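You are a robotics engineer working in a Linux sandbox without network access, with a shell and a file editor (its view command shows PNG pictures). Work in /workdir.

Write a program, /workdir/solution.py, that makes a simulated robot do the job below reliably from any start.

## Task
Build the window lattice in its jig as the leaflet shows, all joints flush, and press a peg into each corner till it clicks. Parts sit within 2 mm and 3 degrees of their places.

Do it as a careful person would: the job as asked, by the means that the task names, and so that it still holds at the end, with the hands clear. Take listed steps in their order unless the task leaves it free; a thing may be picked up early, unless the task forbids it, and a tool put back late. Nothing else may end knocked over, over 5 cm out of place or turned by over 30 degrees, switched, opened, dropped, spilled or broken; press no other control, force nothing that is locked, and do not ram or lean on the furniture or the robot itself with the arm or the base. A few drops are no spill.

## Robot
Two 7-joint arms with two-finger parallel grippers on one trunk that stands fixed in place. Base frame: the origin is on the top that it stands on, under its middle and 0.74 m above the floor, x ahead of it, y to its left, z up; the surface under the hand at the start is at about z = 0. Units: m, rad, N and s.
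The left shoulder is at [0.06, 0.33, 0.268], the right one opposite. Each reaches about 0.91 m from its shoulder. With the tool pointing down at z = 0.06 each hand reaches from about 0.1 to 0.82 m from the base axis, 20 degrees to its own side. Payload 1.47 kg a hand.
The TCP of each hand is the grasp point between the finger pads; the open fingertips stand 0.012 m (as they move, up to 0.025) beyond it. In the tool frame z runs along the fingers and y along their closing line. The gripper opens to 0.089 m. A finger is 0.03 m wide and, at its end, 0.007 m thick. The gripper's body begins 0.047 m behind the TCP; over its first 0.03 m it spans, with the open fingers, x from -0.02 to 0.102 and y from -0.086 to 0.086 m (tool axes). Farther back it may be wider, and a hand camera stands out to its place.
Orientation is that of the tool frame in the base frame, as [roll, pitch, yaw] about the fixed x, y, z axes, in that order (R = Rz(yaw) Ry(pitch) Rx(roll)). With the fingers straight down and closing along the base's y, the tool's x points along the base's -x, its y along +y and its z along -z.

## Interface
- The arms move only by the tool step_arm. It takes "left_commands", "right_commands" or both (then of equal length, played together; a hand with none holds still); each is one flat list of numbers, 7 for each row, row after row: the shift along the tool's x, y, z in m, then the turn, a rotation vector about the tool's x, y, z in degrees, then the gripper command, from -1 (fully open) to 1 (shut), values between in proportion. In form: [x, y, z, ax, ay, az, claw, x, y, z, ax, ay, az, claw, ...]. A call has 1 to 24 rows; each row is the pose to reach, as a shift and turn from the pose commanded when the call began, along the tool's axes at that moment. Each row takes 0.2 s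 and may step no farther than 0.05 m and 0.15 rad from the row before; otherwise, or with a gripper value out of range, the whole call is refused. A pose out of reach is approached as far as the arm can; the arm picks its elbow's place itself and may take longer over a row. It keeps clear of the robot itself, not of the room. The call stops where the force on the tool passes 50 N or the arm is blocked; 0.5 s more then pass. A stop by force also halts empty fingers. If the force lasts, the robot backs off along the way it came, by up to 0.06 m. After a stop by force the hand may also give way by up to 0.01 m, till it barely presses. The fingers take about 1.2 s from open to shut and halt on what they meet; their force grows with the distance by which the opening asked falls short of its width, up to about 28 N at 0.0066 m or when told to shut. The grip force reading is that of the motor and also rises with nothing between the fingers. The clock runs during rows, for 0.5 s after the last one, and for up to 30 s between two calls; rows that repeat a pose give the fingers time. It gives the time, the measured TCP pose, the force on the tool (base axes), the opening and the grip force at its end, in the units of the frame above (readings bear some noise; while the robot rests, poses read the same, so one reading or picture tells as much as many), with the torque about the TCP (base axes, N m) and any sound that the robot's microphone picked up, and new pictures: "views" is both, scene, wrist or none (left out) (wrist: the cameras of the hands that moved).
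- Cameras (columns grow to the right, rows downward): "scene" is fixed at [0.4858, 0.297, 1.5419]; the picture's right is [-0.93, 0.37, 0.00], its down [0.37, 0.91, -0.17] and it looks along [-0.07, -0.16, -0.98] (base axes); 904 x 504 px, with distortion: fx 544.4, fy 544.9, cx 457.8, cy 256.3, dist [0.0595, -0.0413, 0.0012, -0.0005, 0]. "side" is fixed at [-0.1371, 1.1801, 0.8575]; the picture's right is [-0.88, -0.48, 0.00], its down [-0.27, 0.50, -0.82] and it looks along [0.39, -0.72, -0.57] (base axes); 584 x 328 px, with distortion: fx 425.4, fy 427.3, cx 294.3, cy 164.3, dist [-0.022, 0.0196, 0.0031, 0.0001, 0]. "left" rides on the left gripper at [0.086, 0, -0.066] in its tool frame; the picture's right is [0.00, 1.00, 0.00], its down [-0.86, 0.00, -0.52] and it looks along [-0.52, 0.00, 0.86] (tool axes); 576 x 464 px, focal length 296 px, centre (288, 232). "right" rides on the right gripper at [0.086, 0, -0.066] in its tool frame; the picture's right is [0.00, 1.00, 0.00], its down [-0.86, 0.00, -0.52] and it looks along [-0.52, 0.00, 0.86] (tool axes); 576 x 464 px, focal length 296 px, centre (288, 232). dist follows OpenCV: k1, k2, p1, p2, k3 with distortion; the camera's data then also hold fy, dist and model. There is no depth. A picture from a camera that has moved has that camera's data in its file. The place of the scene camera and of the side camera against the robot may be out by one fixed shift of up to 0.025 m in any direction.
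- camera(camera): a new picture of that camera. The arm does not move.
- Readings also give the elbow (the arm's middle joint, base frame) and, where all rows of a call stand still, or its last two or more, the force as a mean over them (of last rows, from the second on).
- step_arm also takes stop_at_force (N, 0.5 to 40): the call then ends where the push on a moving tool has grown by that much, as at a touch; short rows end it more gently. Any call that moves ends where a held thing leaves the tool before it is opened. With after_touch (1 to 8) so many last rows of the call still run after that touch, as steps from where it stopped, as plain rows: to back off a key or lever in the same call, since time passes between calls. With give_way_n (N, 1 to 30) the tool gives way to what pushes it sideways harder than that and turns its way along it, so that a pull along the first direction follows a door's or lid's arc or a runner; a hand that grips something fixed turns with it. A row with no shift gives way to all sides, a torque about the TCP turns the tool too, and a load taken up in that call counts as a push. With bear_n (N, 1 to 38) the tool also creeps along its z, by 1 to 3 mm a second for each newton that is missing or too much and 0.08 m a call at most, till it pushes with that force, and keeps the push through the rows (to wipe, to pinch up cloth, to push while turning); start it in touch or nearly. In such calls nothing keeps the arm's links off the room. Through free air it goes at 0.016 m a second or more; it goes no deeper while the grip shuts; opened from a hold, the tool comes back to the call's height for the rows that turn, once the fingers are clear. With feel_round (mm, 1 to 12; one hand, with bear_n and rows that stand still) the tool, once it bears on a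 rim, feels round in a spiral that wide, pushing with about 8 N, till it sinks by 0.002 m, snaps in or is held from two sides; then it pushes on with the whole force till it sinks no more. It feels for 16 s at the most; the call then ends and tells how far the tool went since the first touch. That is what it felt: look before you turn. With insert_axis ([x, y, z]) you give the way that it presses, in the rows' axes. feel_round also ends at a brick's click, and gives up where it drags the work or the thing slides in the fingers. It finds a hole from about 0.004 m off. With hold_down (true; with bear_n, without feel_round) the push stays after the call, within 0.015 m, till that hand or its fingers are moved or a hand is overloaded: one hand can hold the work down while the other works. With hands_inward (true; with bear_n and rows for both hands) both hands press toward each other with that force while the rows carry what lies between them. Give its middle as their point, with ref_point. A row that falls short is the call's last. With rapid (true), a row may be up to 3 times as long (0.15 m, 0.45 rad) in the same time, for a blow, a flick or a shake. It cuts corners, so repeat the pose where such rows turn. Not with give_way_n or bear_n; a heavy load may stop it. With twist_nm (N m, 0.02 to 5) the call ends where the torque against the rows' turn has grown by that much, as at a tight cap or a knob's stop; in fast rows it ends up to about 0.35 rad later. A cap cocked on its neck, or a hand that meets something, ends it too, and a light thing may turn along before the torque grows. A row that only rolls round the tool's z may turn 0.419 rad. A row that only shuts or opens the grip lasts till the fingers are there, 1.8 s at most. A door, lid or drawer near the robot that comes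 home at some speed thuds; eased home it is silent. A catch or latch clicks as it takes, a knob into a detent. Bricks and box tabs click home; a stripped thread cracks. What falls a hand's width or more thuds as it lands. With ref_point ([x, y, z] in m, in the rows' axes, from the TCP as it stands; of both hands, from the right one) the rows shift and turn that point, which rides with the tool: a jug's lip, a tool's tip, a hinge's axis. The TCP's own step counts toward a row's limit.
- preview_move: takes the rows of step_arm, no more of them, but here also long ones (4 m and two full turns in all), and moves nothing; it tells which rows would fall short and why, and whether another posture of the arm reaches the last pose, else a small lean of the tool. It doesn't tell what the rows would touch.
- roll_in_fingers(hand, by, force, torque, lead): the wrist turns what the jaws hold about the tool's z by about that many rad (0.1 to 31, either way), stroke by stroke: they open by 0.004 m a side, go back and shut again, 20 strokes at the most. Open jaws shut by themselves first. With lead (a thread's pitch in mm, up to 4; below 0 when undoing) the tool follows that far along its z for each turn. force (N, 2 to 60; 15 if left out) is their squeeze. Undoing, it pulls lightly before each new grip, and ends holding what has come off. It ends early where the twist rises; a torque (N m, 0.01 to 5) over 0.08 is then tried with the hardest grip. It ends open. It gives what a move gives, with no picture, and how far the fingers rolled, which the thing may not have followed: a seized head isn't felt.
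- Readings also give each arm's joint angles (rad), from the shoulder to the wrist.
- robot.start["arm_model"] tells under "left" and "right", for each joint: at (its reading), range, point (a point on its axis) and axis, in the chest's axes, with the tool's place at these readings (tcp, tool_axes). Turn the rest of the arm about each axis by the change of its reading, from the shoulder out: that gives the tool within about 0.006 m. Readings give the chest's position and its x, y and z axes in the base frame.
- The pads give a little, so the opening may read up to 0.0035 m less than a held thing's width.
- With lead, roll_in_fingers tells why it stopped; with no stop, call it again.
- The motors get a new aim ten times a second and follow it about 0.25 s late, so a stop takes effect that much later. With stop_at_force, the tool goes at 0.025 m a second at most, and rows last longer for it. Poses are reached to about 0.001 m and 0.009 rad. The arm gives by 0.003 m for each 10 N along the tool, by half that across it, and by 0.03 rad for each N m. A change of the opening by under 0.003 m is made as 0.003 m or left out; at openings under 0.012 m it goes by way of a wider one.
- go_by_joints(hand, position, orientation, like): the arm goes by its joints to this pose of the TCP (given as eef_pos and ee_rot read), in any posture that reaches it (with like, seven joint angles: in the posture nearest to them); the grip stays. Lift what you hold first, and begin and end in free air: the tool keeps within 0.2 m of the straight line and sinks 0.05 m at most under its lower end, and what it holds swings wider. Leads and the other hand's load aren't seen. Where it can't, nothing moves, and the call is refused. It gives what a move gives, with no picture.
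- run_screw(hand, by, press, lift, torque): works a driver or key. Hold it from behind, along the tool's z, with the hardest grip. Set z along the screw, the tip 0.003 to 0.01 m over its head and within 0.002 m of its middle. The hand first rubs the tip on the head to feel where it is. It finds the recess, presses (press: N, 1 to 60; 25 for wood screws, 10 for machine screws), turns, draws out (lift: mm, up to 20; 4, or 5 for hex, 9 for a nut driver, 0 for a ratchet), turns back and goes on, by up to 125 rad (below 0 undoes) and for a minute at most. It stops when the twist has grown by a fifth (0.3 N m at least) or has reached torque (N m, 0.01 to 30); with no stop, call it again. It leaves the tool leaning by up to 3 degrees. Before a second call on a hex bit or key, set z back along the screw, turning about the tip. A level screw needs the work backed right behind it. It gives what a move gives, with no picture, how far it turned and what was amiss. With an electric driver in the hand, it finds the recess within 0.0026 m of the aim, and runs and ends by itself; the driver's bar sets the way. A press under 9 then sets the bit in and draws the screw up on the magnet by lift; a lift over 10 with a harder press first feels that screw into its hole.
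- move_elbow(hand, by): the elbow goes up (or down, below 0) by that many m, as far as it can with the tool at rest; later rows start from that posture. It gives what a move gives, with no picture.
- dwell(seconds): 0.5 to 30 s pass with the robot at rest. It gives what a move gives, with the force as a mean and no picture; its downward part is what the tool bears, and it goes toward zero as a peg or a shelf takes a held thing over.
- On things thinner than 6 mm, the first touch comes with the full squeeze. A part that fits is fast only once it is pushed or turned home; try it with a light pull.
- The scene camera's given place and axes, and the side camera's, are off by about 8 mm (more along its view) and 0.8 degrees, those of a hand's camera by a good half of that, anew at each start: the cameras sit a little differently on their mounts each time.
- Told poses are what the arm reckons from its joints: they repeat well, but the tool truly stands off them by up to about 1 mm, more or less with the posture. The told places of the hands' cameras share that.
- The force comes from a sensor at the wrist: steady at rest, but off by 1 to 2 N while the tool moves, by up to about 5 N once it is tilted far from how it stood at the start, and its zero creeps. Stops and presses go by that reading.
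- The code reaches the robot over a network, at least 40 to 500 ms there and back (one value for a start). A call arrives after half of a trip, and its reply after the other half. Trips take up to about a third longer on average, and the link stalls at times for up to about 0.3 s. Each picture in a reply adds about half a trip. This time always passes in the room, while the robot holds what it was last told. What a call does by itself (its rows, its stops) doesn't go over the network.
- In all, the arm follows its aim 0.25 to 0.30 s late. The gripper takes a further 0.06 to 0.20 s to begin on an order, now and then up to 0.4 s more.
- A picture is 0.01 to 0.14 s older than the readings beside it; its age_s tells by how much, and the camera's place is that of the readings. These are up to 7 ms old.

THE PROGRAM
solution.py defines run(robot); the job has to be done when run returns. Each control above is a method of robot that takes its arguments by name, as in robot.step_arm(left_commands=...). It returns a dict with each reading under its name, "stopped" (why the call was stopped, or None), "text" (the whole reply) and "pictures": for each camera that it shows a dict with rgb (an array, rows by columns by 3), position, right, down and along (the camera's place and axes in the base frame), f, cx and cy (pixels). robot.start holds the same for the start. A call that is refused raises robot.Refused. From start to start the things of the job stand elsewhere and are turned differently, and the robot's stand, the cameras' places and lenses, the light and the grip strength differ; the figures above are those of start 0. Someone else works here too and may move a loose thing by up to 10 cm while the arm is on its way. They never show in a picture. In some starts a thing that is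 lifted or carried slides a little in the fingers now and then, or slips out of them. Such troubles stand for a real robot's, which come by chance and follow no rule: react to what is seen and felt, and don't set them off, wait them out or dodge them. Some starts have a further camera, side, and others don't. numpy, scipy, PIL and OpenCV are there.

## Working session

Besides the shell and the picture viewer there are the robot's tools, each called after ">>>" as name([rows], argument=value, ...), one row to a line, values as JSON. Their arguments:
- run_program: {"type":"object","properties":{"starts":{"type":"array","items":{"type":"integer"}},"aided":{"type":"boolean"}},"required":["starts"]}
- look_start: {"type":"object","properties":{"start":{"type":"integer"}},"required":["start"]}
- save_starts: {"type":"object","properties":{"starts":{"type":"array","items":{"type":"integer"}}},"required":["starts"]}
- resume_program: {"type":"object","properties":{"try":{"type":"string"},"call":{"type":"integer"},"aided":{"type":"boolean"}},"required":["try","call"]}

Start 0 reads:
t: 0.0
left_eef_pos: [0.4182, 0.1987, 0.2587]
left_ee_rot: [3.141, 0.0, 3.142]
left_force: [0.0, 0.0, 0.0]
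left_ft_torque: [0.0, 0.0, 0.0]
left_gripper_width: 0.0889
left_finger_force: 0.0
left_joint angles: [0.661, -0.33, -0.276, 2.272, -0.094, 1.189, -2.707]
left_elbow: [0.0319, 0.3698, 0.562]
right_eef_pos: [0.4335, -0.1624, 0.2697]
right_ee_rot: [-3.142, 0.0, -3.142]
right_force: [0.0, 0.0, 0.0]
right_ft_torque: [0.0, 0.0, 0.0]
right_gripper_width: 0.0889
right_finger_force: 0.1
right_joint angles: [1.447, -0.384, -0.895, 2.147, -0.312, 1.258, -2.452]
right_elbow: [0.0911, -0.414, 0.552]
chest position: [0.0, 0.0003, 0.2681]
chest axes: [[1.0, -0.0002, 0.0], [0.0002, 1.0, 0.0], [0.0, 0.0, 1.0]]
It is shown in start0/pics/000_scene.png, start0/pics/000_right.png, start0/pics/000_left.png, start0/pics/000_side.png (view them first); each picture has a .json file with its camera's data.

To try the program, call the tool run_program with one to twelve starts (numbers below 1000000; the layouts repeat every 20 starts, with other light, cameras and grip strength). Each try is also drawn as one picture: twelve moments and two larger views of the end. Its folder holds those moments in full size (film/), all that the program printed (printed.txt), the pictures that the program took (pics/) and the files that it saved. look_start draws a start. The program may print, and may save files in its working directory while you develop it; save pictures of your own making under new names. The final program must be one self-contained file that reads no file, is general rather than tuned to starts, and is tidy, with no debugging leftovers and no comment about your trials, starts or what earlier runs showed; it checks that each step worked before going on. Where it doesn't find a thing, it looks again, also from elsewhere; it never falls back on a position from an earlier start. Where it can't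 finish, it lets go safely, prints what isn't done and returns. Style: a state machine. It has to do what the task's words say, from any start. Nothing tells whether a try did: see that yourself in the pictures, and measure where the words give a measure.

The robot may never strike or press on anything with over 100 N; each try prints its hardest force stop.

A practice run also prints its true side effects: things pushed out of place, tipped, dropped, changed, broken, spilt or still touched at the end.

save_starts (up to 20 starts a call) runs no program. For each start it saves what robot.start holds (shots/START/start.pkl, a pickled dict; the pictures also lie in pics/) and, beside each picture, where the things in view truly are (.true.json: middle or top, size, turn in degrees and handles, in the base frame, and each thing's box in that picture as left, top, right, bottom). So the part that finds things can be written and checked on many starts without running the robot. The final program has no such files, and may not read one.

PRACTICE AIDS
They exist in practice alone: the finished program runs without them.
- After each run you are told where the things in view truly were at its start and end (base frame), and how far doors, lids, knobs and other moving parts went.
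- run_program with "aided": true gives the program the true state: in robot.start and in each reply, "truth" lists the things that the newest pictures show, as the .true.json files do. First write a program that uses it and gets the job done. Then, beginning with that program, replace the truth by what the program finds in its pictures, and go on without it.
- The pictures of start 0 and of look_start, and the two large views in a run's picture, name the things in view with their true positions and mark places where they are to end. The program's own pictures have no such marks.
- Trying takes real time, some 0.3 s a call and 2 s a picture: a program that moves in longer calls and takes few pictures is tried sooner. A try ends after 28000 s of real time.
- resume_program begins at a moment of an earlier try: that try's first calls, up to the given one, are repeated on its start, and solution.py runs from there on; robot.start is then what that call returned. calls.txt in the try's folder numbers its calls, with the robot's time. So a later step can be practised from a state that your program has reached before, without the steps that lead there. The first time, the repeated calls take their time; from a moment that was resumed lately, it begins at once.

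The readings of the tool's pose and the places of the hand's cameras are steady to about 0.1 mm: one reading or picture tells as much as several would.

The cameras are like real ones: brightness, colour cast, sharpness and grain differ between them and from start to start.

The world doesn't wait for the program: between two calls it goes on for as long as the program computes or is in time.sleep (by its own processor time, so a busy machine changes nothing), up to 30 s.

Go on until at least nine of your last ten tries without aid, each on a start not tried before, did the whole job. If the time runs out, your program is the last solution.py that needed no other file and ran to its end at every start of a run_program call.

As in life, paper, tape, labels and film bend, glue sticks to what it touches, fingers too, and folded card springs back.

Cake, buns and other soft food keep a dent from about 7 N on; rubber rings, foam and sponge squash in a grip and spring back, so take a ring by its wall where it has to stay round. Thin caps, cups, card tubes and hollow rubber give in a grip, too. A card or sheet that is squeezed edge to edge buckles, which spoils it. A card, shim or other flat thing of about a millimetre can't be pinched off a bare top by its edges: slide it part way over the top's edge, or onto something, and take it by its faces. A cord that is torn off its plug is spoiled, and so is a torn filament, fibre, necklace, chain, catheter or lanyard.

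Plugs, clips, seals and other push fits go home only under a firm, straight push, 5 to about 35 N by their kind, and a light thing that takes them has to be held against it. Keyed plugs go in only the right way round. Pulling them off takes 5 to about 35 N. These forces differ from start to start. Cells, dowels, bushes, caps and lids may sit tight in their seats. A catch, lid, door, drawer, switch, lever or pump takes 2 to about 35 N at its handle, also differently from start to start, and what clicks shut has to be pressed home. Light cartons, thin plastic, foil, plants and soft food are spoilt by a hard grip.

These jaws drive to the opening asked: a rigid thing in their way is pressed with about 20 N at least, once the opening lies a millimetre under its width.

```bash
cd /workdir; ls -laR . | head -50; for f in start0/pics/*.json; do echo $f; cat $f; echo; done; nproc; free -g; python3 -V; pip list 2>/dev/null
```

```text
.:
total 16
drwxr-xr-x  4 agent agent 4096 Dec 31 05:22 .
drwxr-xr-x 22 root  root  4096 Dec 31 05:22 ..
drwxr-xr-x  2 agent agent 4096 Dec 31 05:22 pics
drwxr-xr-x  3 agent agent 4096 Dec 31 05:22 start0

./pics:
total 8
drwxr-xr-x 2 agent agent 4096 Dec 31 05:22 .
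drwxr-xr-x 4 agent agent 4096 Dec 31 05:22 ..

./start0:
total 12
drwxr-xr-x 3 agent agent 4096 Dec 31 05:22 .
drwxr-xr-x 4 agent agent 4096 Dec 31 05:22 ..
drwxr-xr-x 2 agent agent 4096 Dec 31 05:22 pics

./start0/pics:
total 1740
drwxr-xr-x 2 agent agent   4096 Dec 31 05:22 .
drwxr-xr-x 3 agent agent   4096 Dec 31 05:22 ..
-rw-r--r-- 1 agent agent    195 Jan  1  1970 000_left.json
-rw-r--r-- 1 agent agent 410391 Jan  1  1970 000_left.png
-rw-r--r-- 1 agent agent    198 Jan  1  1970 000_right.json
-rw-r--r-- 1 agent agent 407233 Jan  1  1970 000_right.png
-rw-r--r-- 1 agent agent    275 Jan  1  1970 000_scene.json
-rw-r--r-- 1 agent agent 645964 Jan  1  1970 000_scene.png
-rw-r--r-- 1 agent agent    275 Jan  1  1970 000_side.json
-rw-r--r-- 1 agent agent 283414 Jan  1  1970 000_side.png
start0/pics/000_left.json
{"position": [0.3316, 0.1993, 0.3245], "right": [0.0001, 1.0, -0.0019], "down": [0.8561, 0.001, 0.5167], "along": [0.5167, -0.0017, -0.8562], "f": 296.5, "cx": 288.0, "cy": 232.0, "age_s": 0.137}
start0/pics/000_right.json
{"position": [0.3476, -0.1621, 0.3365], "right": [-0.0001, 1.0, -0.0016], "down": [0.8568, 0.0008, 0.5155], "along": [0.5155, -0.0012, -0.8568], "f": 296.5, "cx": 288.0, "cy": 232.0, "age_s": 0.126}
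start0/pics/000_scene.json
{"position": [0.4858, 0.297, 1.5419], "right": [-0.9274, 0.374, 0.0], "down": [0.3683, 0.9132, -0.1744], "along": [-0.0652, -0.1617, -0.9847], "f": 544.4, "cx": 457.8, "cy": 256.3, "fy": 544.9, "dist": [0.0595, -0.0413, 0.0012, -0.0005, 0], "model": "radial", "age_s": 0.118}
start0/pics/000_side.json
{"position": [-0.1371, 1.1801, 0.8575], "right": [-0.8787, -0.4774, 0.0], "down": [-0.271, 0.4988, -0.8233], "along": [0.393, -0.7234, -0.5676], "f": 425.4, "cx": 294.3, "cy": 164.3, "fy": 427.3, "dist": [-0.022, 0.0196, 0.0031, 0.0001, 0], "model": "radial", "age_s": 0.109}
2
               total        used        free      shared  buff/cache   available
Mem:               3           0           3           0           0           3
Swap:              0           0           0
Python 3.13.15
```

View /workdir/start0/pics/000_scene.png

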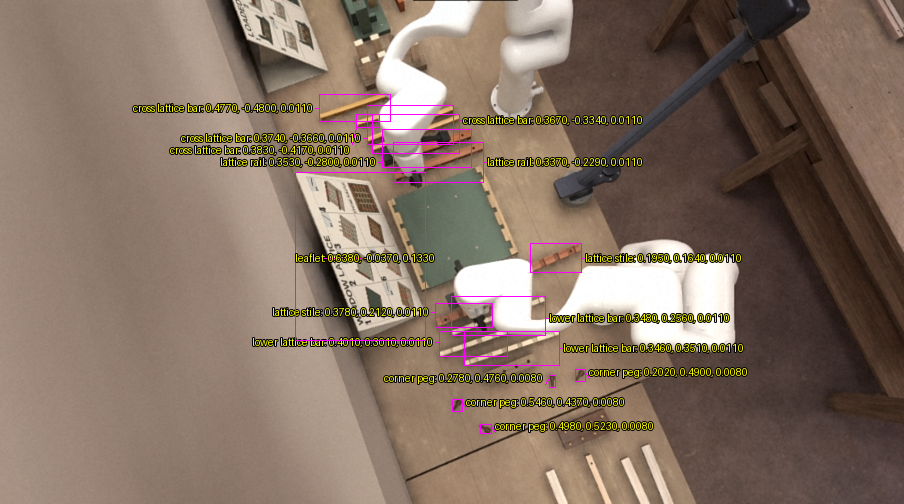

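View /workdir/start0/pics/000_right.png

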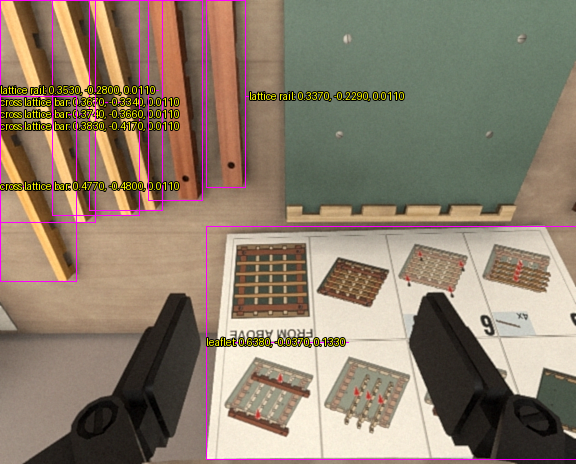

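View /workdir/start0/pics/000_left.png

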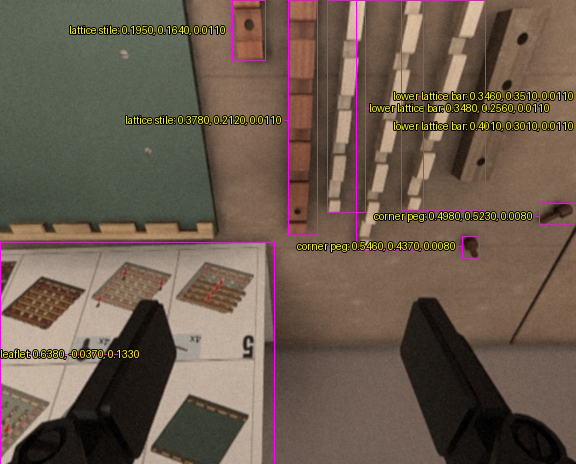

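View /workdir/start0/pics/000_side.png

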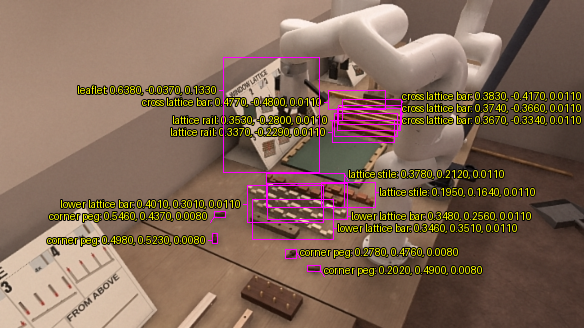

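>>> save_starts(starts=[0,1,2,3,4,5,6,7,8,9,10,11,12,13,14,15,16,17,18,19])

```text
shots/0: start.pkl, pics/000_scene.true.json, pics/000_right.true.json, pics/000_left.true.json, pics/000_side.true.json
shots/1: start.pkl, pics/000_scene.true.json, pics/000_right.true.json, pics/000_left.true.json, pics/000_side.true.json
shots/2: start.pkl, pics/000_scene.true.json, pics/000_right.true.json, pics/000_left.true.json, pics/000_side.true.json
shots/3: start.pkl, pics/000_scene.true.json, pics/000_right.true.json, pics/000_left.true.json, pics/000_side.true.json
shots/4: start.pkl, pics/000_scene.true.json, pics/000_right.true.json, pics/000_left.true.json, pics/000_side.true.json
shots/5: start.pkl, pics/000_scene.true.json, pics/000_right.true.json, pics/000_left.true.json, pics/000_side.true.json
shots/6: start.pkl, pics/000_scene.true.json, pics/000_right.true.json, pics/000_left.true.json, pics/000_side.true.json
shots/7: start.pkl, pics/000_scene.true.json, pics/000_right.true.json, pics/000_left.true.json, pics/000_side.true.json
shots/8: start.pkl, pics/000_scene.true.json, pics/000_right.true.json, pics/000_left.true.json, pics/000_side.true.json
shots/9: start.pkl, pics/000_scene.true.json, pics/000_right.true.json, pics/000_left.true.json, pics/000_side.true.json
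shots/10: start.pkl, pics/000_scene.true.json, pics/000_right.true.json, pics/000_left.true.json, pics/000_side.true.json
shots/11: start.pkl, pics/000_scene.true.json, pics/000_right.true.json, pics/000_left.true.json, pics/000_side.true.json
shots/12: start.pkl, pics/000_scene.true.json, pics/000_right.true.json, pics/000_left.true.json, pics/000_side.true.json
shots/13: start.pkl, pics/000_scene.true.json, pics/000_right.true.json, pics/000_left.true.json, pics/000_side.true.json
shots/14: start.pkl, pics/000_scene.true.json, pics/000_right.true.json, pics/000_left.true.json, pics/000_side.true.json
shots/15: start.pkl, pics/000_scene.true.json, pics/000_right.true.json, pics/000_left.true.json, pics/000_side.true.json
shots/16: start.pkl, pics/000_scene.true.json, pics/000_right.true.json, pics/000_left.true.json, pics/000_side.true.json
shots/17: start.pkl, pics/000_scene.true.json, pics/000_right.true.json, pics/000_left.true.json, pics/000_side.true.json
shots/18: start.pkl, pics/000_scene.true.json, pics/000_right.true.json, pics/000_left.true.json, pics/000_side.true.json
shots/19: start.pkl, pics/000_scene.true.json, pics/000_right.true.json, pics/000_left.true.json, pics/000_side.true.json
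```

```bash
cd /workdir; ls shots/0 shots/0/pics; cat shots/0/pics/000_scene.true.json; echo; python3 -c "
import pickle
s=pickle.load(open('shots/0/start.pkl','rb'))
for k,v in s.items():
    if k=='pictures':
        for c,p in v.items(): print(c,{kk:(vv.shape if kk=='rgb' else vv) for kk,vv in p.items()})
    else: print(k,repr(v))
import cv2,scipy,numpy; print(cv2.__version__,scipy.__version__,numpy.__version__)
"; python3 -c "help('modules')" 2>/dev/null | tail -100 | head -90; which gcc g++ cc clang
```

```text
shots/0:
pics
start.pkl

shots/0/pics:
000_left.json
000_left.png
000_left.true.json
000_right.json
000_right.png
000_right.true.json
000_scene.json
000_scene.png
000_scene.true.json
000_side.json
000_side.png
000_side.true.json
{"time_s": 0.0, "things": [{"name": "lattice stile", "centre": [0.195, 0.164, 0.011], "size": [0.276, 0.022, 0.022], "yaw": -179.0, "tilt": 0, "foot_top_z": [0.0, 0.022], "box": [530, 243, 581, 272]}, {"name": "lower lattice bar", "centre": [0.348, 0.256, 0.011], "size": [0.276, 0.012, 0.022], "yaw": 178.0, "tilt": 0, "foot_top_z": [0.0, 0.022], "box": [451, 296, 545, 335]}, {"name": "lower lattice bar", "centre": [0.401, 0.301, 0.011], "size": [0.276, 0.012, 0.022], "yaw": -3.0, "tilt": 0, "foot_top_z": [0.0, 0.022], "box": [439, 331, 507, 356]}, {"name": "lower lattice bar", "centre": [0.346, 0.351, 0.011], "size": [0.276, 0.012, 0.022], "yaw": -4.0, "tilt": 0, "foot_top_z": [0.0, 0.022], "box": [464, 331, 559, 365]}, {"name": "lattice stile", "centre": [0.378, 0.212, 0.011], "size": [0.276, 0.022, 0.022], "yaw": -1.0, "tilt": 0, "foot_top_z": [0.0, 0.022], "box": [435, 303, 492, 327]}, {"name": "lattice rail", "centre": [0.337, -0.229, 0.011], "size": [0.272, 0.022, 0.022], "yaw": -2.0, "tilt": 0, "foot_top_z": [0.0, 0.022], "box":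 [393, 142, 483, 182]}, {"name": "cross lattice bar", "centre": [0.367, -0.334, 0.011], "size": [0.272, 0.012, 0.022], "yaw": 0.0, "tilt": 0, "foot_top_z": [0.0, 0.022], "box": [372, 114, 459, 153]}, {"name": "cross lattice bar", "centre": [0.374, -0.366, 0.011], "size": [0.272, 0.012, 0.022], "yaw": 0.0, "tilt": 0, "foot_top_z": [0.0, 0.022], "box": [367, 105, 453, 144]}, {"name": "cross lattice bar", "centre": [0.383, -0.417, 0.011], "size": [0.272, 0.012, 0.022], "yaw": -4.0, "tilt": 0, "foot_top_z": [0.0, 0.022], "box": [356, 114, 379, 127]}, {"name": "cross lattice bar", "centre": [0.477, -0.48, 0.011], "size": [0.272, 0.012, 0.022], "yaw": 178.0, "tilt": 0, "foot_top_z": [0.0, 0.022], "box": [319, 94, 390, 121]}, {"name": "lattice rail", "centre": [0.353, -0.28, 0.011], "size": [0.272, 0.022, 0.022], "yaw": -3.0, "tilt": 0, "foot_top_z": [0.0, 0.022], "box": [382, 129, 471, 167]}, {"name": "corner peg", "centre": [0.498, 0.523, 0.008], "size": [0.016, 0.016, 0.033], "yaw": -51.0, "tilt": 90, "foot_top_z": [0.0, 0.016], "box": [480, 424, 491, 433]}, {"name": "corner peg", "centre": [0.202, 0.49, 0.008], "size": [0.016, 0.016, 0.033], "yaw": 28.0, "tilt": 90, "foot_top_z": [0.0, 0.016], "box": [575, 369, 585, 381]}, {"name": "corner peg", "centre": [0.546, 0.437, 0.008], "size": [0.016, 0.016, 0.033], "yaw": 32.0, "tilt": 90, "foot_top_z": [0.0, 0.016], "box": [452, 399, 462, 411]}, {"name": "corner peg", "centre": [0.278, 0.476, 0.008], "size": [0.016, 0.016, 0.033], "yaw": 70.0, "tilt": 90, "foot_top_z": [0.0, 0.016], "box": [549, 375, 555, 387]}, {"name": "leaflet", "centre": [0.638, -0.037, 0.133], "size": [0.42, 0.193, 0.265], "yaw": -88.0, "tilt": 0, "foot_top_z": [0.0, 0.265], "box": [295, 172, 425, 340]}]}
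stopped None
text 't: 0.0\nleft_eef_pos: [0.4182, 0.1987, 0.2587]\nleft_ee_rot: [3.141, 0.0, 3.142]\nleft_force: [0.0, 0.0, 0.0]\nleft_ft_torque: [0.0, 0.0, 0.0]\nleft_gripper_width: 0.0889\nleft_finger_force: 0.0\nleft_joint angles: [0.661, -0.33, -0.276, 2.272, -0.094, 1.189, -2.707]\nleft_elbow: [0.0319, 0.3698, 0.562]\nright_eef_pos: [0.4335, -0.1624, 0.2697]\nright_ee_rot: [-3.142, 0.0, -3.142]\nright_force: [0.0, 0.0, 0.0]\nright_ft_torque: [0.0, 0.0, 0.0]\nright_gripper_width: 0.0889\nright_finger_force: 0.1\nright_joint angles: [1.447, -0.384, -0.895, 2.147, -0.312, 1.258, -2.452]\nright_elbow: [0.0911, -0.414, 0.552]\nchest position: [0.0, 0.0003, 0.2681]\nchest axes: [[1.0, -0.0002, 0.0], [0.0002, 1.0, 0.0], [0.0, 0.0, 1.0]]'
t 0.0
left_eef_pos [0.4182, 0.1987, 0.2587]
left_ee_rot [3.141, 0.0, 3.142]
left_force [0.0, 0.0, 0.0]
left_ft_torque [0.0, 0.0, 0.0]
left_gripper_width 0.0889
left_finger_force 0.0
left_joint angles [0.661, -0.33, -0.276, 2.272, -0.094, 1.189, -2.707]
left_elbow [0.0319, 0.3698, 0.562]
right_eef_pos [0.4335, -0.1624, 0.2697]
right_ee_rot [-3.142, 0.0, -3.142]
right_force [0.0, 0.0, 0.0]
right_ft_torque [0.0, 0.0, 0.0]
right_gripper_width 0.0889
right_finger_force 0.1
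right_joint angles [1.447, -0.384, -0.895, 2.147, -0.312, 1.258, -2.452]
right_elbow [0.0911, -0.414, 0.552]
chest position [0.0, 0.0003, 0.2681]
chest axes [[1.0, -0.0002, 0.0], [0.0002, 1.0, 0.0], [0.0, 0.0, 1.0]]
scene {'position': array([0.4858, 0.297 , 1.5419]), 'right': array([-0.9274,  0.374 ,  0.    ]), 'down': array([ 0.3683,  0.9132, -0.1744]), 'along': array([-0.0652, -0.1617, -0.9847]), 'f': 544.4, 'cx': 457.8, 'cy': 256.3, 'fy': 544.9, 'dist': array([ 0.0595, -0.0413,  0.0012, -0.0005,  0.    ]), 'model': 'radial', 'age_s': 0.118, 'rgb': (504, 904, 3)}
right {'position': array([ 0.3476, -0.1621,  0.3365]), 'right': array([-1.0e-04,  1.0e+00, -1.6e-03]), 'down': array([8.568e-01, 8.000e-04, 5.155e-01]), 'along': array([ 0.5155, -0.0012, -0.8568]), 'f': 296.5, 'cx': 288.0, 'cy': 232.0, 'age_s': 0.126, 'rgb': (464, 576, 3)}
left {'position': array([0.3316, 0.1993, 0.3245]), 'right': array([ 1.0e-04,  1.0e+00, -1.9e-03]), 'down': array([0.8561, 0.001 , 0.5167]), 'along': array([ 0.5167, -0.0017, -0.8562]), 'f': 296.5, 'cx': 288.0, 'cy': 232.0, 'age_s': 0.137, 'rgb': (464, 576, 3)}
side {'position': array([-0.1371,  1.1801,  0.8575]), 'right': array([-0.8787, -0.4774,  0.    ]), 'down': array([-0.271 ,  0.4988, -0.8233]), 'along': array([ 0.393 , -0.7234, -0.5676]), 'f': 425.4, 'cx': 294.3, 'cy': 164.3, 'fy': 427.3, 'dist': array([-0.022 ,  0.0196,  0.0031,  0.0001,  0.    ]), 'model': 'radial', 'age_s': 0.109, 'rgb': (328, 584, 3)}
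arm_model {'left': {'at': [0.66061, -0.33004, -0.27541, 2.27277, -0.09477, 1.18787, -2.70753], 'range': [[-3.05433, 3.05433], [-2.02458, 2.05949], [-3.05433, 3.05433], [-0.05236, 3.15905], [-3.05433, 3.05433], [-1.65806, 3.10669], [-3.05433, 3.05433]], 'point': [[0.06, 0.33, 0.0], [0.06, 0.33, 0.0], [-0.015, 0.3883, 0.2772], [0.0315, 0.3702, 0.2936], [0.3489, 0.2309, 0.2375], [0.3489, 0.2309, 0.2375], [0.4179, 0.1988, 0.1406]], 'axis': [[0.0, 0.0, -1.0], [0.6136, 0.7896, 0.0], [0.2559, -0.1989, -0.946], [0.3873, 0.9177, -0.0882], [-0.8416, 0.391, 0.3728], [0.4212, 0.907, -0.0004], [-0.0007, 0.0007, 1.0]], 'slides': [False, False, False, False, False, False, False], 'tcp': [0.418, 0.1987, -0.0092], 'tool_axes': [[-1.0, 0.0007, -0.0007], [0.0007, 1.0, -0.0007], [0.0007, -0.0007, -1.0]]}, 'right': {'at': [1.44758, -0.38397, -0.89448, 2.14675, -0.31224, 1.25821, -2.45166], 'range': [[-3.05433, 3.05433], [-2.02458, 2.05949], [-3.05433, 3.05433], [-0.05236, 3.15905], [-3.05433, 3.05433], [-1.65806, 3.10669], [-3.05433, 3.05433]], 'point': [[0.06, -0.33, 0.0], [0.06, -0.33, 0.0], [0.0465, -0.4389, 0.2717], [0.0909, -0.4137, 0.284], [0.375, -0.2104, 0.2486], [0.375, -0.2104, 0.2486], [0.4336, -0.1621, 0.1515]], 'axis': [[0.0, 0.0, 1.0], [-0.9924, 0.1229, 0.0], [-0.046, -0.3718, 0.9272], [-0.5323, 0.7946, 0.2922], [0.734, 0.6051, -0.3083], [-0.6361, 0.7716, -0.0001], [-0.0006, -0.0007, -1.0]], 'slides': [False, False, False, False, False, False, False], 'tcp': [0.4335, -0.1622, 0.0017], 'tool_axes': [[-1.0, 0.0005, 0.0006], [0.0005, 1.0, -0.0007], [-0.0006, -0.0007, -1.0]]}}
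4.12.0 1.16.1 2.3.5

Please wait a moment while I gather a list of all available modules...

OpenGL              _stat               fcntl               readline
PIL                 _statistics         filecmp             reprlib
__future__          _string             fileinput           resource
__hello__           _strptime           fnmatch             rlcompleter
__phello__          _struct             fractions           robot_link
_abc                _suggestions        fsspec              runpy
_aix_support        _symtable           ftplib              sched
_android_support    _sysconfig          functools           scipy
_apple_support      _sysconfigdata__linux_x86_64-linux-gnu gc                  secrets
_ast                _testbuffer         genericpath         select
_asyncio            _testcapi           getopt              selectors
_bisect             _testclinic         getpass             shelve
_blake2             _testclinic_limited gettext             shlex
_bz2                _testexternalinspection glfw                shutil
_codecs             _testimportmultiple glob                signal
_codecs_cn          _testinternalcapi   graphlib            site
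_codecs_hk          _testlimitedcapi    grp                 smtplib
_codecs_iso2022     _testmultiphase     gzip                socket
_codecs_jp          _testsinglephase    hashlib             socketserver
_codecs_kr          _thread             heapq               sqlite3
_codecs_tw          _threading_local    hmac                sre_compile
_collections        _tokenize           html                sre_constants
_collections_abc    _tracemalloc        http                sre_parse
_colorize           _typing             idlelib             ssl
_compat_pickle      _uuid               imaplib             stat
_compression        _warnings           importlib           statistics
_contextvars        _weakref            importlib_resources string
_csv                _weakrefset         inspect             stringprep
_ctypes             _xxtestfuzz         io                  struct
_ctypes_test        _zoneinfo           ipaddress           subprocess
_curses             abc                 itertools           symtable
_curses_panel       absl                json                sys
_datetime           antigravity         keyword             sysconfig
_dbm                argparse            linecache           syslog
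_decimal            array               locale              tabnanny
_elementtree        ast                 logging             tarfile
_functools          asyncio             lzma                tempfile
_gdbm               atexit              mailbox             termios
_hashlib            base64              marshal             test
_heapq              bdb                 math                textwrap
_imp                binascii            mimetypes           this
_interpchannels     bisect              mmap                threading
_interpqueues       builtins            modulefinder        time
_interpreters       bz2                 mujoco              timeit
_io                 cProfile            multiprocessing     tkinter
_ios_support        calendar            netrc               token
_json               cmath               ntpath              tokenize
_locale             cmd                 nturl2path          tomllib
_lsprof             code                numbers             trace
_lzma               codecs              numpy               traceback
_markupbase         codeop              opcode              tracemalloc
_md5                collections         operator            tty
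_multibytecodec     colorsys            optparse            turtle
_multiprocessing    compileall          os                  turtledemo
_opcode             concurrent          pathlib             types
_opcode_metadata    configparser        pdb                 typing
_operator           contextlib          pickle              typing_extensions
_osx_support        contextvars         pickletools         unicodedata
_pickle             copy                pkgutil             unittest
_posixshmem         copyreg             platform            urllib
_posixsubprocess    csv                 plistlib            uuid
_py_abc             ctypes              poplib              venv
_pydatetime         curses              posix               warnings
_pydecimal          cv2                 posixpath           wave
_pyio               dataclasses         pprint              weakref
_pylong             datetime            profile             webbrowser
_pyrepl             dbm                 pstats              wsgiref
_queue              decimal             pty                 xml
_random             difflib             pwd                 xmlrpc
_sha1               dis                 py_compile          xxlimited
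_sha2               doctest             pyclbr              xxlimited_35
_sha3               email               pydoc               xxsubtype
_signal             encodings           pydoc_data          zipapp
_sitebuiltins       ensurepip           pyexpat             zipfile
_socket             enum                queue               zipimport
_sqlite3            errno               quopri              zipp
_sre                etils               random              zlib
_ssl                faulthandler        re                  zoneinfo

Enter any module name to get more help.  Or, type "modules spam" to search
for modules whose name or summary contain the string "spam".
which: no gcc in (/usr/local/sbin:/usr/local/bin:/usr/sbin:/usr/bin:/sbin:/bin)
which: no g++ in (/usr/local/sbin:/usr/local/bin:/usr/sbin:/usr/bin:/sbin:/bin)
which: no cc in (/usr/local/sbin:/usr/local/bin:/usr/sbin:/usr/bin:/sbin:/bin)
which: no clang in (/usr/local/sbin:/usr/local/bin:/usr/sbin:/usr/bin:/sbin:/bin)
```

```bash
cd /workdir; cat > summ.py <<'E'
import json,glob,pickle,sys
def things(s):
    out={}
    for f in glob.glob(f'shots/{s}/pics/*.true.json'):
        for t in json.load(open(f))['things']:
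            out[(t['name'],tuple(t.get('centre',t.get('top',[]))))]=t
    return list(out.values())
if __name__=='__main__':
  for s in map(int,sys.argv[1:]):
    print('start',s)
    for t in sorted(things(s),key=lambda t:t['centre'][1]):
        print('  ',t['name'][:13].ljust(13),*t['centre'],'|',*t['size'],'|',t['yaw'],t['tilt'],{k:v for k,v in t.items() if k not in('name','centre','size','yaw','tilt','foot_top_z','box')} or '')
E
python3 summ.py 1 2 3 4 5 6
python3 - <<'E'
import pickle,numpy as np,cv2
ims=[]
for s in range(20):
    d=pickle.load(open(f'/workdir/shots/{s}/start.pkl','rb'))
    print(s,{k:(v['rgb'].shape[:2],v['f']) for k,v in d['pictures'].items()},d['pictures']['scene']['position'],d['left_eef_pos'],d['right_eef_pos'],d['chest position'])
    ims.append(cv2.resize(d['pictures']['scene']['rgb'],(640,357),interpolation=cv2.INTER_AREA)[...,::-1])
cv2.imwrite('/workdir/m1.png',np.vstack([np.hstack(ims[i*3:i*3+3]) for i in range(4)]))
E
```

```text
start 1
   cross lattice 0.373 -0.527 0.011 | 0.272 0.012 0.022 | 1.0 0 
   cross lattice 0.3 -0.479 0.011 | 0.272 0.012 0.022 | 0.0 0 
   cross lattice 0.298 -0.421 0.011 | 0.272 0.012 0.022 | 3.0 0 
   cross lattice 0.315 -0.379 0.011 | 0.272 0.012 0.022 | 3.0 0 
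   lattice rail  0.334 -0.329 0.011 | 0.272 0.022 0.022 | -1.0 0 
   lattice rail  0.33 -0.265 0.011 | 0.272 0.022 0.022 | -4.0 0 
   leaflet       0.59 -0.103 0.133 | 0.42 0.193 0.265 | -88.0 0 
   lattice stile 0.286 0.103 0.011 | 0.276 0.022 0.022 | -5.0 0 
   lattice stile 0.319 0.16 0.011 | 0.276 0.022 0.022 | 0.0 0 
   corner peg    0.141 0.204 0.008 | 0.016 0.016 0.033 | 75.0 90 
   lower lattice 0.423 0.205 0.011 | 0.276 0.012 0.022 | -178.0 0 
   lower lattice 0.375 0.249 0.011 | 0.276 0.012 0.022 | -2.0 0 
   corner peg    0.146 0.254 0.008 | 0.016 0.016 0.033 | 30.0 90 
   corner peg    0.568 0.256 0.008 | 0.016 0.016 0.033 | 72.0 90 
   corner peg    0.203 0.356 0.008 | 0.016 0.016 0.033 | -100.0 90 
   lower lattice 0.376 0.425 0.011 | 0.276 0.012 0.022 | 11.0 0 
start 2
   cross lattice 0.291 -0.478 0.011 | 0.272 0.012 0.022 | -6.0 0 
   cross lattice 0.385 -0.415 0.011 | 0.272 0.012 0.022 | -1.0 0 
   cross lattice 0.385 -0.374 0.011 | 0.272 0.012 0.022 | -1.0 0 
   cross lattice 0.375 -0.322 0.011 | 0.272 0.012 0.022 | -2.0 0 
   lattice rail  0.506 -0.279 0.011 | 0.272 0.022 0.022 | -177.0 0 
   lattice rail  0.304 -0.209 0.011 | 0.272 0.022 0.022 | -8.0 0 
   lattice stile 0.283 0.153 0.011 | 0.276 0.022 0.022 | -179.0 0 
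   lattice stile 0.328 0.212 0.011 | 0.276 0.022 0.022 | 3.0 0 
   lower lattice 0.324 0.27 0.011 | 0.276 0.012 0.022 | 0.0 0 
   lower lattice 0.392 0.315 0.011 | 0.276 0.012 0.022 | -2.0 0 
   corner peg    0.162 0.333 0.008 | 0.016 0.016 0.033 | 126.0 90 
   lower lattice 0.335 0.36 0.011 | 0.276 0.012 0.022 | 2.0 0 
   corner peg    0.604 0.384 0.008 | 0.016 0.016 0.033 | 104.0 90 
   peg stand     0.373 0.402 0.011 | 0.032 0.15 0.022 | -90.0 0 
   corner peg    0.509 0.41 0.008 | 0.016 0.016 0.033 | 112.0 90 
   corner peg    0.27 0.493 0.008 | 0.016 0.016 0.033 | 61.0 90 
start 3
   cross lattice 0.393 -0.464 0.011 | 0.272 0.012 0.022 | 7.0 0 
   cross lattice 0.371 -0.409 0.011 | 0.272 0.012 0.022 | 1.0 0 
   cross lattice 0.365 -0.37 0.011 | 0.272 0.012 0.022 | 3.0 0 
   cross lattice 0.294 -0.328 0.011 | 0.272 0.012 0.022 | -1.0 0 
   lattice rail  0.353 -0.271 0.011 | 0.272 0.022 0.022 | 0.0 0 
   lattice rail  0.357 -0.218 0.011 | 0.272 0.022 0.022 | 1.0 0 
   leaflet       0.641 0.007 0.133 | 0.42 0.193 0.265 | -91.0 0 
   lattice stile 0.383 0.155 0.011 | 0.276 0.022 0.022 | -5.0 0 
   corner peg    0.111 0.186 0.008 | 0.016 0.016 0.033 | -66.0 90 
   lattice stile 0.325 0.208 0.011 | 0.276 0.022 0.022 | 0.0 0 
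   lower lattice 0.398 0.246 0.011 | 0.276 0.012 0.022 | 1.0 0 
   lower lattice 0.41 0.292 0.011 | 0.276 0.012 0.022 | 178.0 0 
   lower lattice 0.415 0.343 0.011 | 0.276 0.012 0.022 | -6.0 0 
   corner peg    0.216 0.365 0.008 | 0.016 0.016 0.033 | 128.0 90 
   corner peg    0.197 0.416 0.008 | 0.016 0.016 0.033 | -26.0 90 
   corner peg    0.446 0.505 0.008 | 0.016 0.016 0.033 | -69.0 90 
start 4
   cross lattice 0.342 -0.499 0.011 | 0.272 0.012 0.022 | 8.0 0 
   cross lattice 0.238 -0.441 0.011 | 0.272 0.012 0.022 | -4.0 0 
   cross lattice 0.295 -0.4 0.011 | 0.272 0.012 0.022 | 0.0 0 
   cross lattice 0.316 -0.362 0.011 | 0.272 0.012 0.022 | -3.0 0 
   lattice rail  0.319 -0.32 0.011 | 0.272 0.022 0.022 | 0.0 0 
   lattice rail  0.329 -0.275 0.011 | 0.272 0.022 0.022 | -2.0 0 
   leaflet       0.589 -0.094 0.133 | 0.42 0.193 0.265 | -92.0 0 
   lattice stile 0.306 0.099 0.011 | 0.276 0.022 0.022 | -1.0 0 
   lattice stile 0.286 0.152 0.011 | 0.276 0.022 0.022 | 3.0 0 
   lower lattice 0.324 0.201 0.011 | 0.276 0.012 0.022 | -3.0 0 
   lower lattice 0.289 0.247 0.011 | 0.276 0.012 0.022 | 2.0 0 
   lower lattice 0.341 0.288 0.011 | 0.276 0.012 0.022 | -3.0 0 
   corner peg    0.229 0.337 0.023 | 0.016 0.016 0.033 | 36.0 0 
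   corner peg    0.435 0.356 0.008 | 0.016 0.016 0.033 | -137.0 90 
   corner peg    0.508 0.377 0.008 | 0.016 0.016 0.033 | 4.0 90 
   corner peg    0.209 0.412 0.008 | 0.016 0.016 0.033 | -67.0 90 
start 5
   cross lattice 0.351 -0.388 0.011 | 0.272 0.012 0.022 | 3.0 0 
   cross lattice 0.378 -0.318 0.011 | 0.272 0.012 0.022 | 0.0 0 
   cross lattice 0.412 -0.272 0.011 | 0.272 0.012 0.022 | -1.0 0 
   cross lattice 0.38 -0.216 0.011 | 0.272 0.012 0.022 | -2.0 0 
   lattice rail  0.431 -0.178 0.011 | 0.272 0.022 0.022 | -179.0 0 
   lattice rail  0.307 -0.127 0.011 | 0.272 0.022 0.022 | -5.0 0 
   corner peg    0.313 0.22 0.007 | 0.016 0.016 0.033 | 110.0 77 
   lattice stile 0.37 0.261 0.011 | 0.276 0.022 0.022 | 0.0 0 
   lattice stile 0.374 0.308 0.011 | 0.276 0.022 0.022 | -3.0 0 
   lower lattice 0.391 0.351 0.011 | 0.276 0.012 0.022 | -179.0 0 
   corner peg    0.536 0.415 0.008 | 0.016 0.016 0.033 | 29.0 90 
   lower lattice 0.31 0.422 0.011 | 0.276 0.012 0.022 | 1.0 0 
   lower lattice 0.398 0.454 0.011 | 0.276 0.012 0.022 | 0.0 0 
   peg stand     0.373 0.502 0.011 | 0.032 0.15 0.022 | -90.0 0 
   corner peg    0.247 0.51 0.008 | 0.016 0.016 0.033 | -30.0 90 
   corner peg    0.497 0.569 0.008 | 0.016 0.016 0.033 | 164.0 90 
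start 6
   cross lattice 0.447 -0.36 0.011 | 0.272 0.012 0.022 | 177.0 0 
   cross lattice 0.314 -0.319 0.011 | 0.272 0.012 0.022 | 2.0 0 
   cross lattice 0.361 -0.266 0.011 | 0.272 0.012 0.022 | -3.0 0 
   cross lattice 0.331 -0.217 0.011 | 0.272 0.012 0.022 | 174.0 0 
   lattice rail  0.369 -0.17 0.011 | 0.272 0.022 0.022 | 0.0 0 
   lattice rail  0.329 -0.113 0.011 | 0.272 0.022 0.022 | 4.0 0 
   lattice stile 0.366 0.265 0.011 | 0.276 0.022 0.022 | -178.0 0 
   lattice stile 0.376 0.312 0.011 | 0.276 0.022 0.022 | 0.0 0 
   lower lattice 0.367 0.357 0.011 | 0.276 0.012 0.022 | -1.0 0 
   lower lattice 0.396 0.395 0.011 | 0.276 0.012 0.022 | -3.0 0 
   lower lattice 0.334 0.45 0.011 | 0.276 0.012 0.022 | 0.0 0 
   corner peg    0.483 0.5 0.008 | 0.016 0.016 0.033 | -71.0 90 
   peg stand     0.373 0.502 0.011 | 0.032 0.15 0.022 | -90.0 0 
   corner peg    0.588 0.505 0.008 | 0.016 0.016 0.033 | -88.0 90 
   corner peg    0.163 0.505 0.008 | 0.016 0.016 0.033 | -59.0 90 
   corner peg    0.362 0.578 0.008 | 0.016 0.016 0.033 | 157.0 90 
0 {'scene': ((504, 904), 544.4), 'right': ((464, 576), 296.5), 'left': ((464, 576), 296.5), 'side': ((328, 584), 425.4)} [0.4858 0.297  1.5419] [0.4182, 0.1987, 0.2587] [0.4335, -0.1624, 0.2697] [0.0, 0.0003, 0.2681]
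1 {'scene': ((504, 904), 446.8), 'right': ((464, 576), 296.5), 'left': ((464, 576), 296.5), 'side': ((328, 584), 424.5)} [ 0.1022 -0.1695  1.126 ] [0.4305, 0.1695, 0.2714] [0.3818, -0.261, 0.2921] [0.0001, 0.0, 0.2681]
2 {'scene': ((504, 904), 442.7), 'right': ((464, 576), 296.5), 'left': ((464, 576), 296.5), 'side': ((328, 584), 406.6)} [ 0.241  -0.3513  1.1017] [0.4034, 0.2274, 0.3002] [0.3751, -0.113, 0.2945] [0.0001, 0.0001, 0.2678]
3 {'scene': ((504, 904), 676.8), 'right': ((464, 576), 296.5), 'left': ((464, 576), 296.5), 'side': ((328, 584), 319.5)} [-0.0504 -0.0611  1.11  ] [0.4205, 0.1933, 0.3084] [0.3972, -0.2367, 0.3399] [-0.0002, -0.0, 0.2678]
4 {'scene': ((504, 904), 676.8), 'right': ((464, 576), 296.5), 'left': ((464, 576), 296.5), 'side': ((328, 584), 270.2)} [-0.0666 -0.0436  1.0669] [0.4471, 0.1187, 0.2716] [0.3991, -0.234, 0.2889] [-0.0002, 0.0001, 0.268]
5 {'scene': ((504, 904), 676.8), 'right': ((464, 576), 296.5), 'left': ((464, 576), 296.5), 'side': ((328, 584), 405.2)} [ 0.2022 -0.0198  1.4767] [0.3864, 0.3134, 0.3017] [0.3805, -0.0923, 0.2956] [-0.0001, 0.0, 0.268]
6 {'scene': ((504, 904), 676.8), 'right': ((464, 576), 296.5), 'left': ((464, 576), 296.5), 'side': ((328, 584), 285.6)} [0.0305 0.1471 1.1133] [0.4078, 0.3449, 0.2789] [0.4605, -0.0469, 0.3414] [-0.0001, -0.0001, 0.268]
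7 {'scene': ((504, 904), 427.1), 'right': ((464, 576), 296.5), 'left': ((464, 576), 296.5), 'side': ((328, 584), 383.7)} [0.5922 0.2308 1.1304] [0.3714, 0.1248, 0.3452] [0.4117, -0.2113, 0.2717] [0.0, 0.0001, 0.268]
8 {'scene': ((504, 904), 468.1), 'right': ((464, 576), 296.5), 'left': ((464, 576), 296.5), 'side': ((328, 584), 425.4)} [ 0.2903 -0.2027  1.1661] [0.3932, 0.2439, 0.3362] [0.388, -0.0528, 0.344] [-0.0001, 0.0, 0.2679]
9 {'scene': ((504, 904), 471.6), 'right': ((464, 576), 296.5), 'left': ((464, 576), 296.5), 'side': ((328, 584), 425.4)} [0.1915 0.1837 1.1672] [0.404, 0.3487, 0.2635] [0.378, -0.101, 0.3062] [0.0, -0.0, 0.2679]
10 {'scene': ((504, 904), 476.4), 'right': ((464, 576), 296.5), 'left': ((464, 576), 296.5), 'side': ((328, 584), 425.4)} [ 0.1897 -0.2444  1.1476] [0.4558, 0.0814, 0.2499] [0.425, -0.3058, 0.2915] [0.0001, 0.0002, 0.2681]
11 {'scene': ((504, 904), 576.1), 'right': ((464, 576), 296.5), 'left': ((464, 576), 296.5), 'side': ((328, 584), 422.8)} [0.3324 0.0573 1.5268] [0.3776, 0.104, 0.3131] [0.3993, -0.2337, 0.3404] [-0.0, -0.0001, 0.268]
12 {'scene': ((504, 904), 676.8), 'right': ((464, 576), 296.5), 'left': ((464, 576), 296.5), 'side': ((328, 584), 345.0)} [0.0817 0.1571 1.1512] [0.2679, 0.6724, 0.2471] [0.3871, -0.0561, 0.284] [0.0001, 0.0001, 0.2681]
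13 {'scene': ((504, 904), 676.8), 'right': ((464, 576), 296.5), 'left': ((464, 576), 296.5), 'side': ((328, 584), 349.4)} [-0.014   0.0644  1.1467] [0.3871, 0.2535, 0.3385] [0.4438, -0.1305, 0.2923] [-0.0002, 0.0002, 0.2679]
14 {'scene': ((504, 904), 662.0), 'right': ((464, 576), 296.5), 'left': ((464, 576), 296.5), 'side': ((328, 584), 325.3)} [0.5425 0.0272 1.4779] [0.3746, 0.4343, 0.3135] [0.4628, -0.0011, 0.301] [-0.0, 0.0002, 0.2681]
15 {'scene': ((504, 904), 676.8), 'right': ((464, 576), 296.5), 'left': ((464, 576), 296.5), 'side': ((328, 584), 373.3)} [ 0.0758 -0.4577  1.4358] [0.3786, 0.101, 0.3448] [0.395, -0.2414, 0.338] [0.0, 0.0001, 0.268]
16 {'scene': ((504, 904), 676.8), 'right': ((464, 576), 296.5), 'left': ((464, 576), 296.5), 'side': ((328, 584), 334.3)} [-0.0108  0.0364  1.0689] [0.4252, 0.182, 0.263] [0.4284, -0.1748, 0.2884] [0.0001, 0.0, 0.2679]
17 {'scene': ((504, 904), 487.6), 'right': ((464, 576), 296.5), 'left': ((464, 576), 296.5), 'side': ((328, 584), 425.4)} [ 0.4715 -0.167   1.1128] [0.463, 0.3245, 0.2838] [0.3891, -0.0443, 0.3019] [0.0, 0.0002, 0.2681]
18 {'scene': ((504, 904), 676.8), 'right': ((464, 576), 296.5), 'left': ((464, 576), 296.5), 'side': ((328, 584), 374.1)} [-0.031   0.0083  1.0872] [0.3952, 0.2421, 0.2773] [0.4417, -0.1388, 0.2893] [-0.0, -0.0004, 0.268]
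19 {'scene': ((504, 904), 582.2), 'right': ((464, 576), 296.5), 'left': ((464, 576), 296.5), 'side': ((328, 584), 343.0)} [0.199  0.2001 1.5116] [0.4093, 0.2175, 0.298] [0.434, -0.1612, 0.2585] [-0.0001, -0.0001, 0.2681]
```

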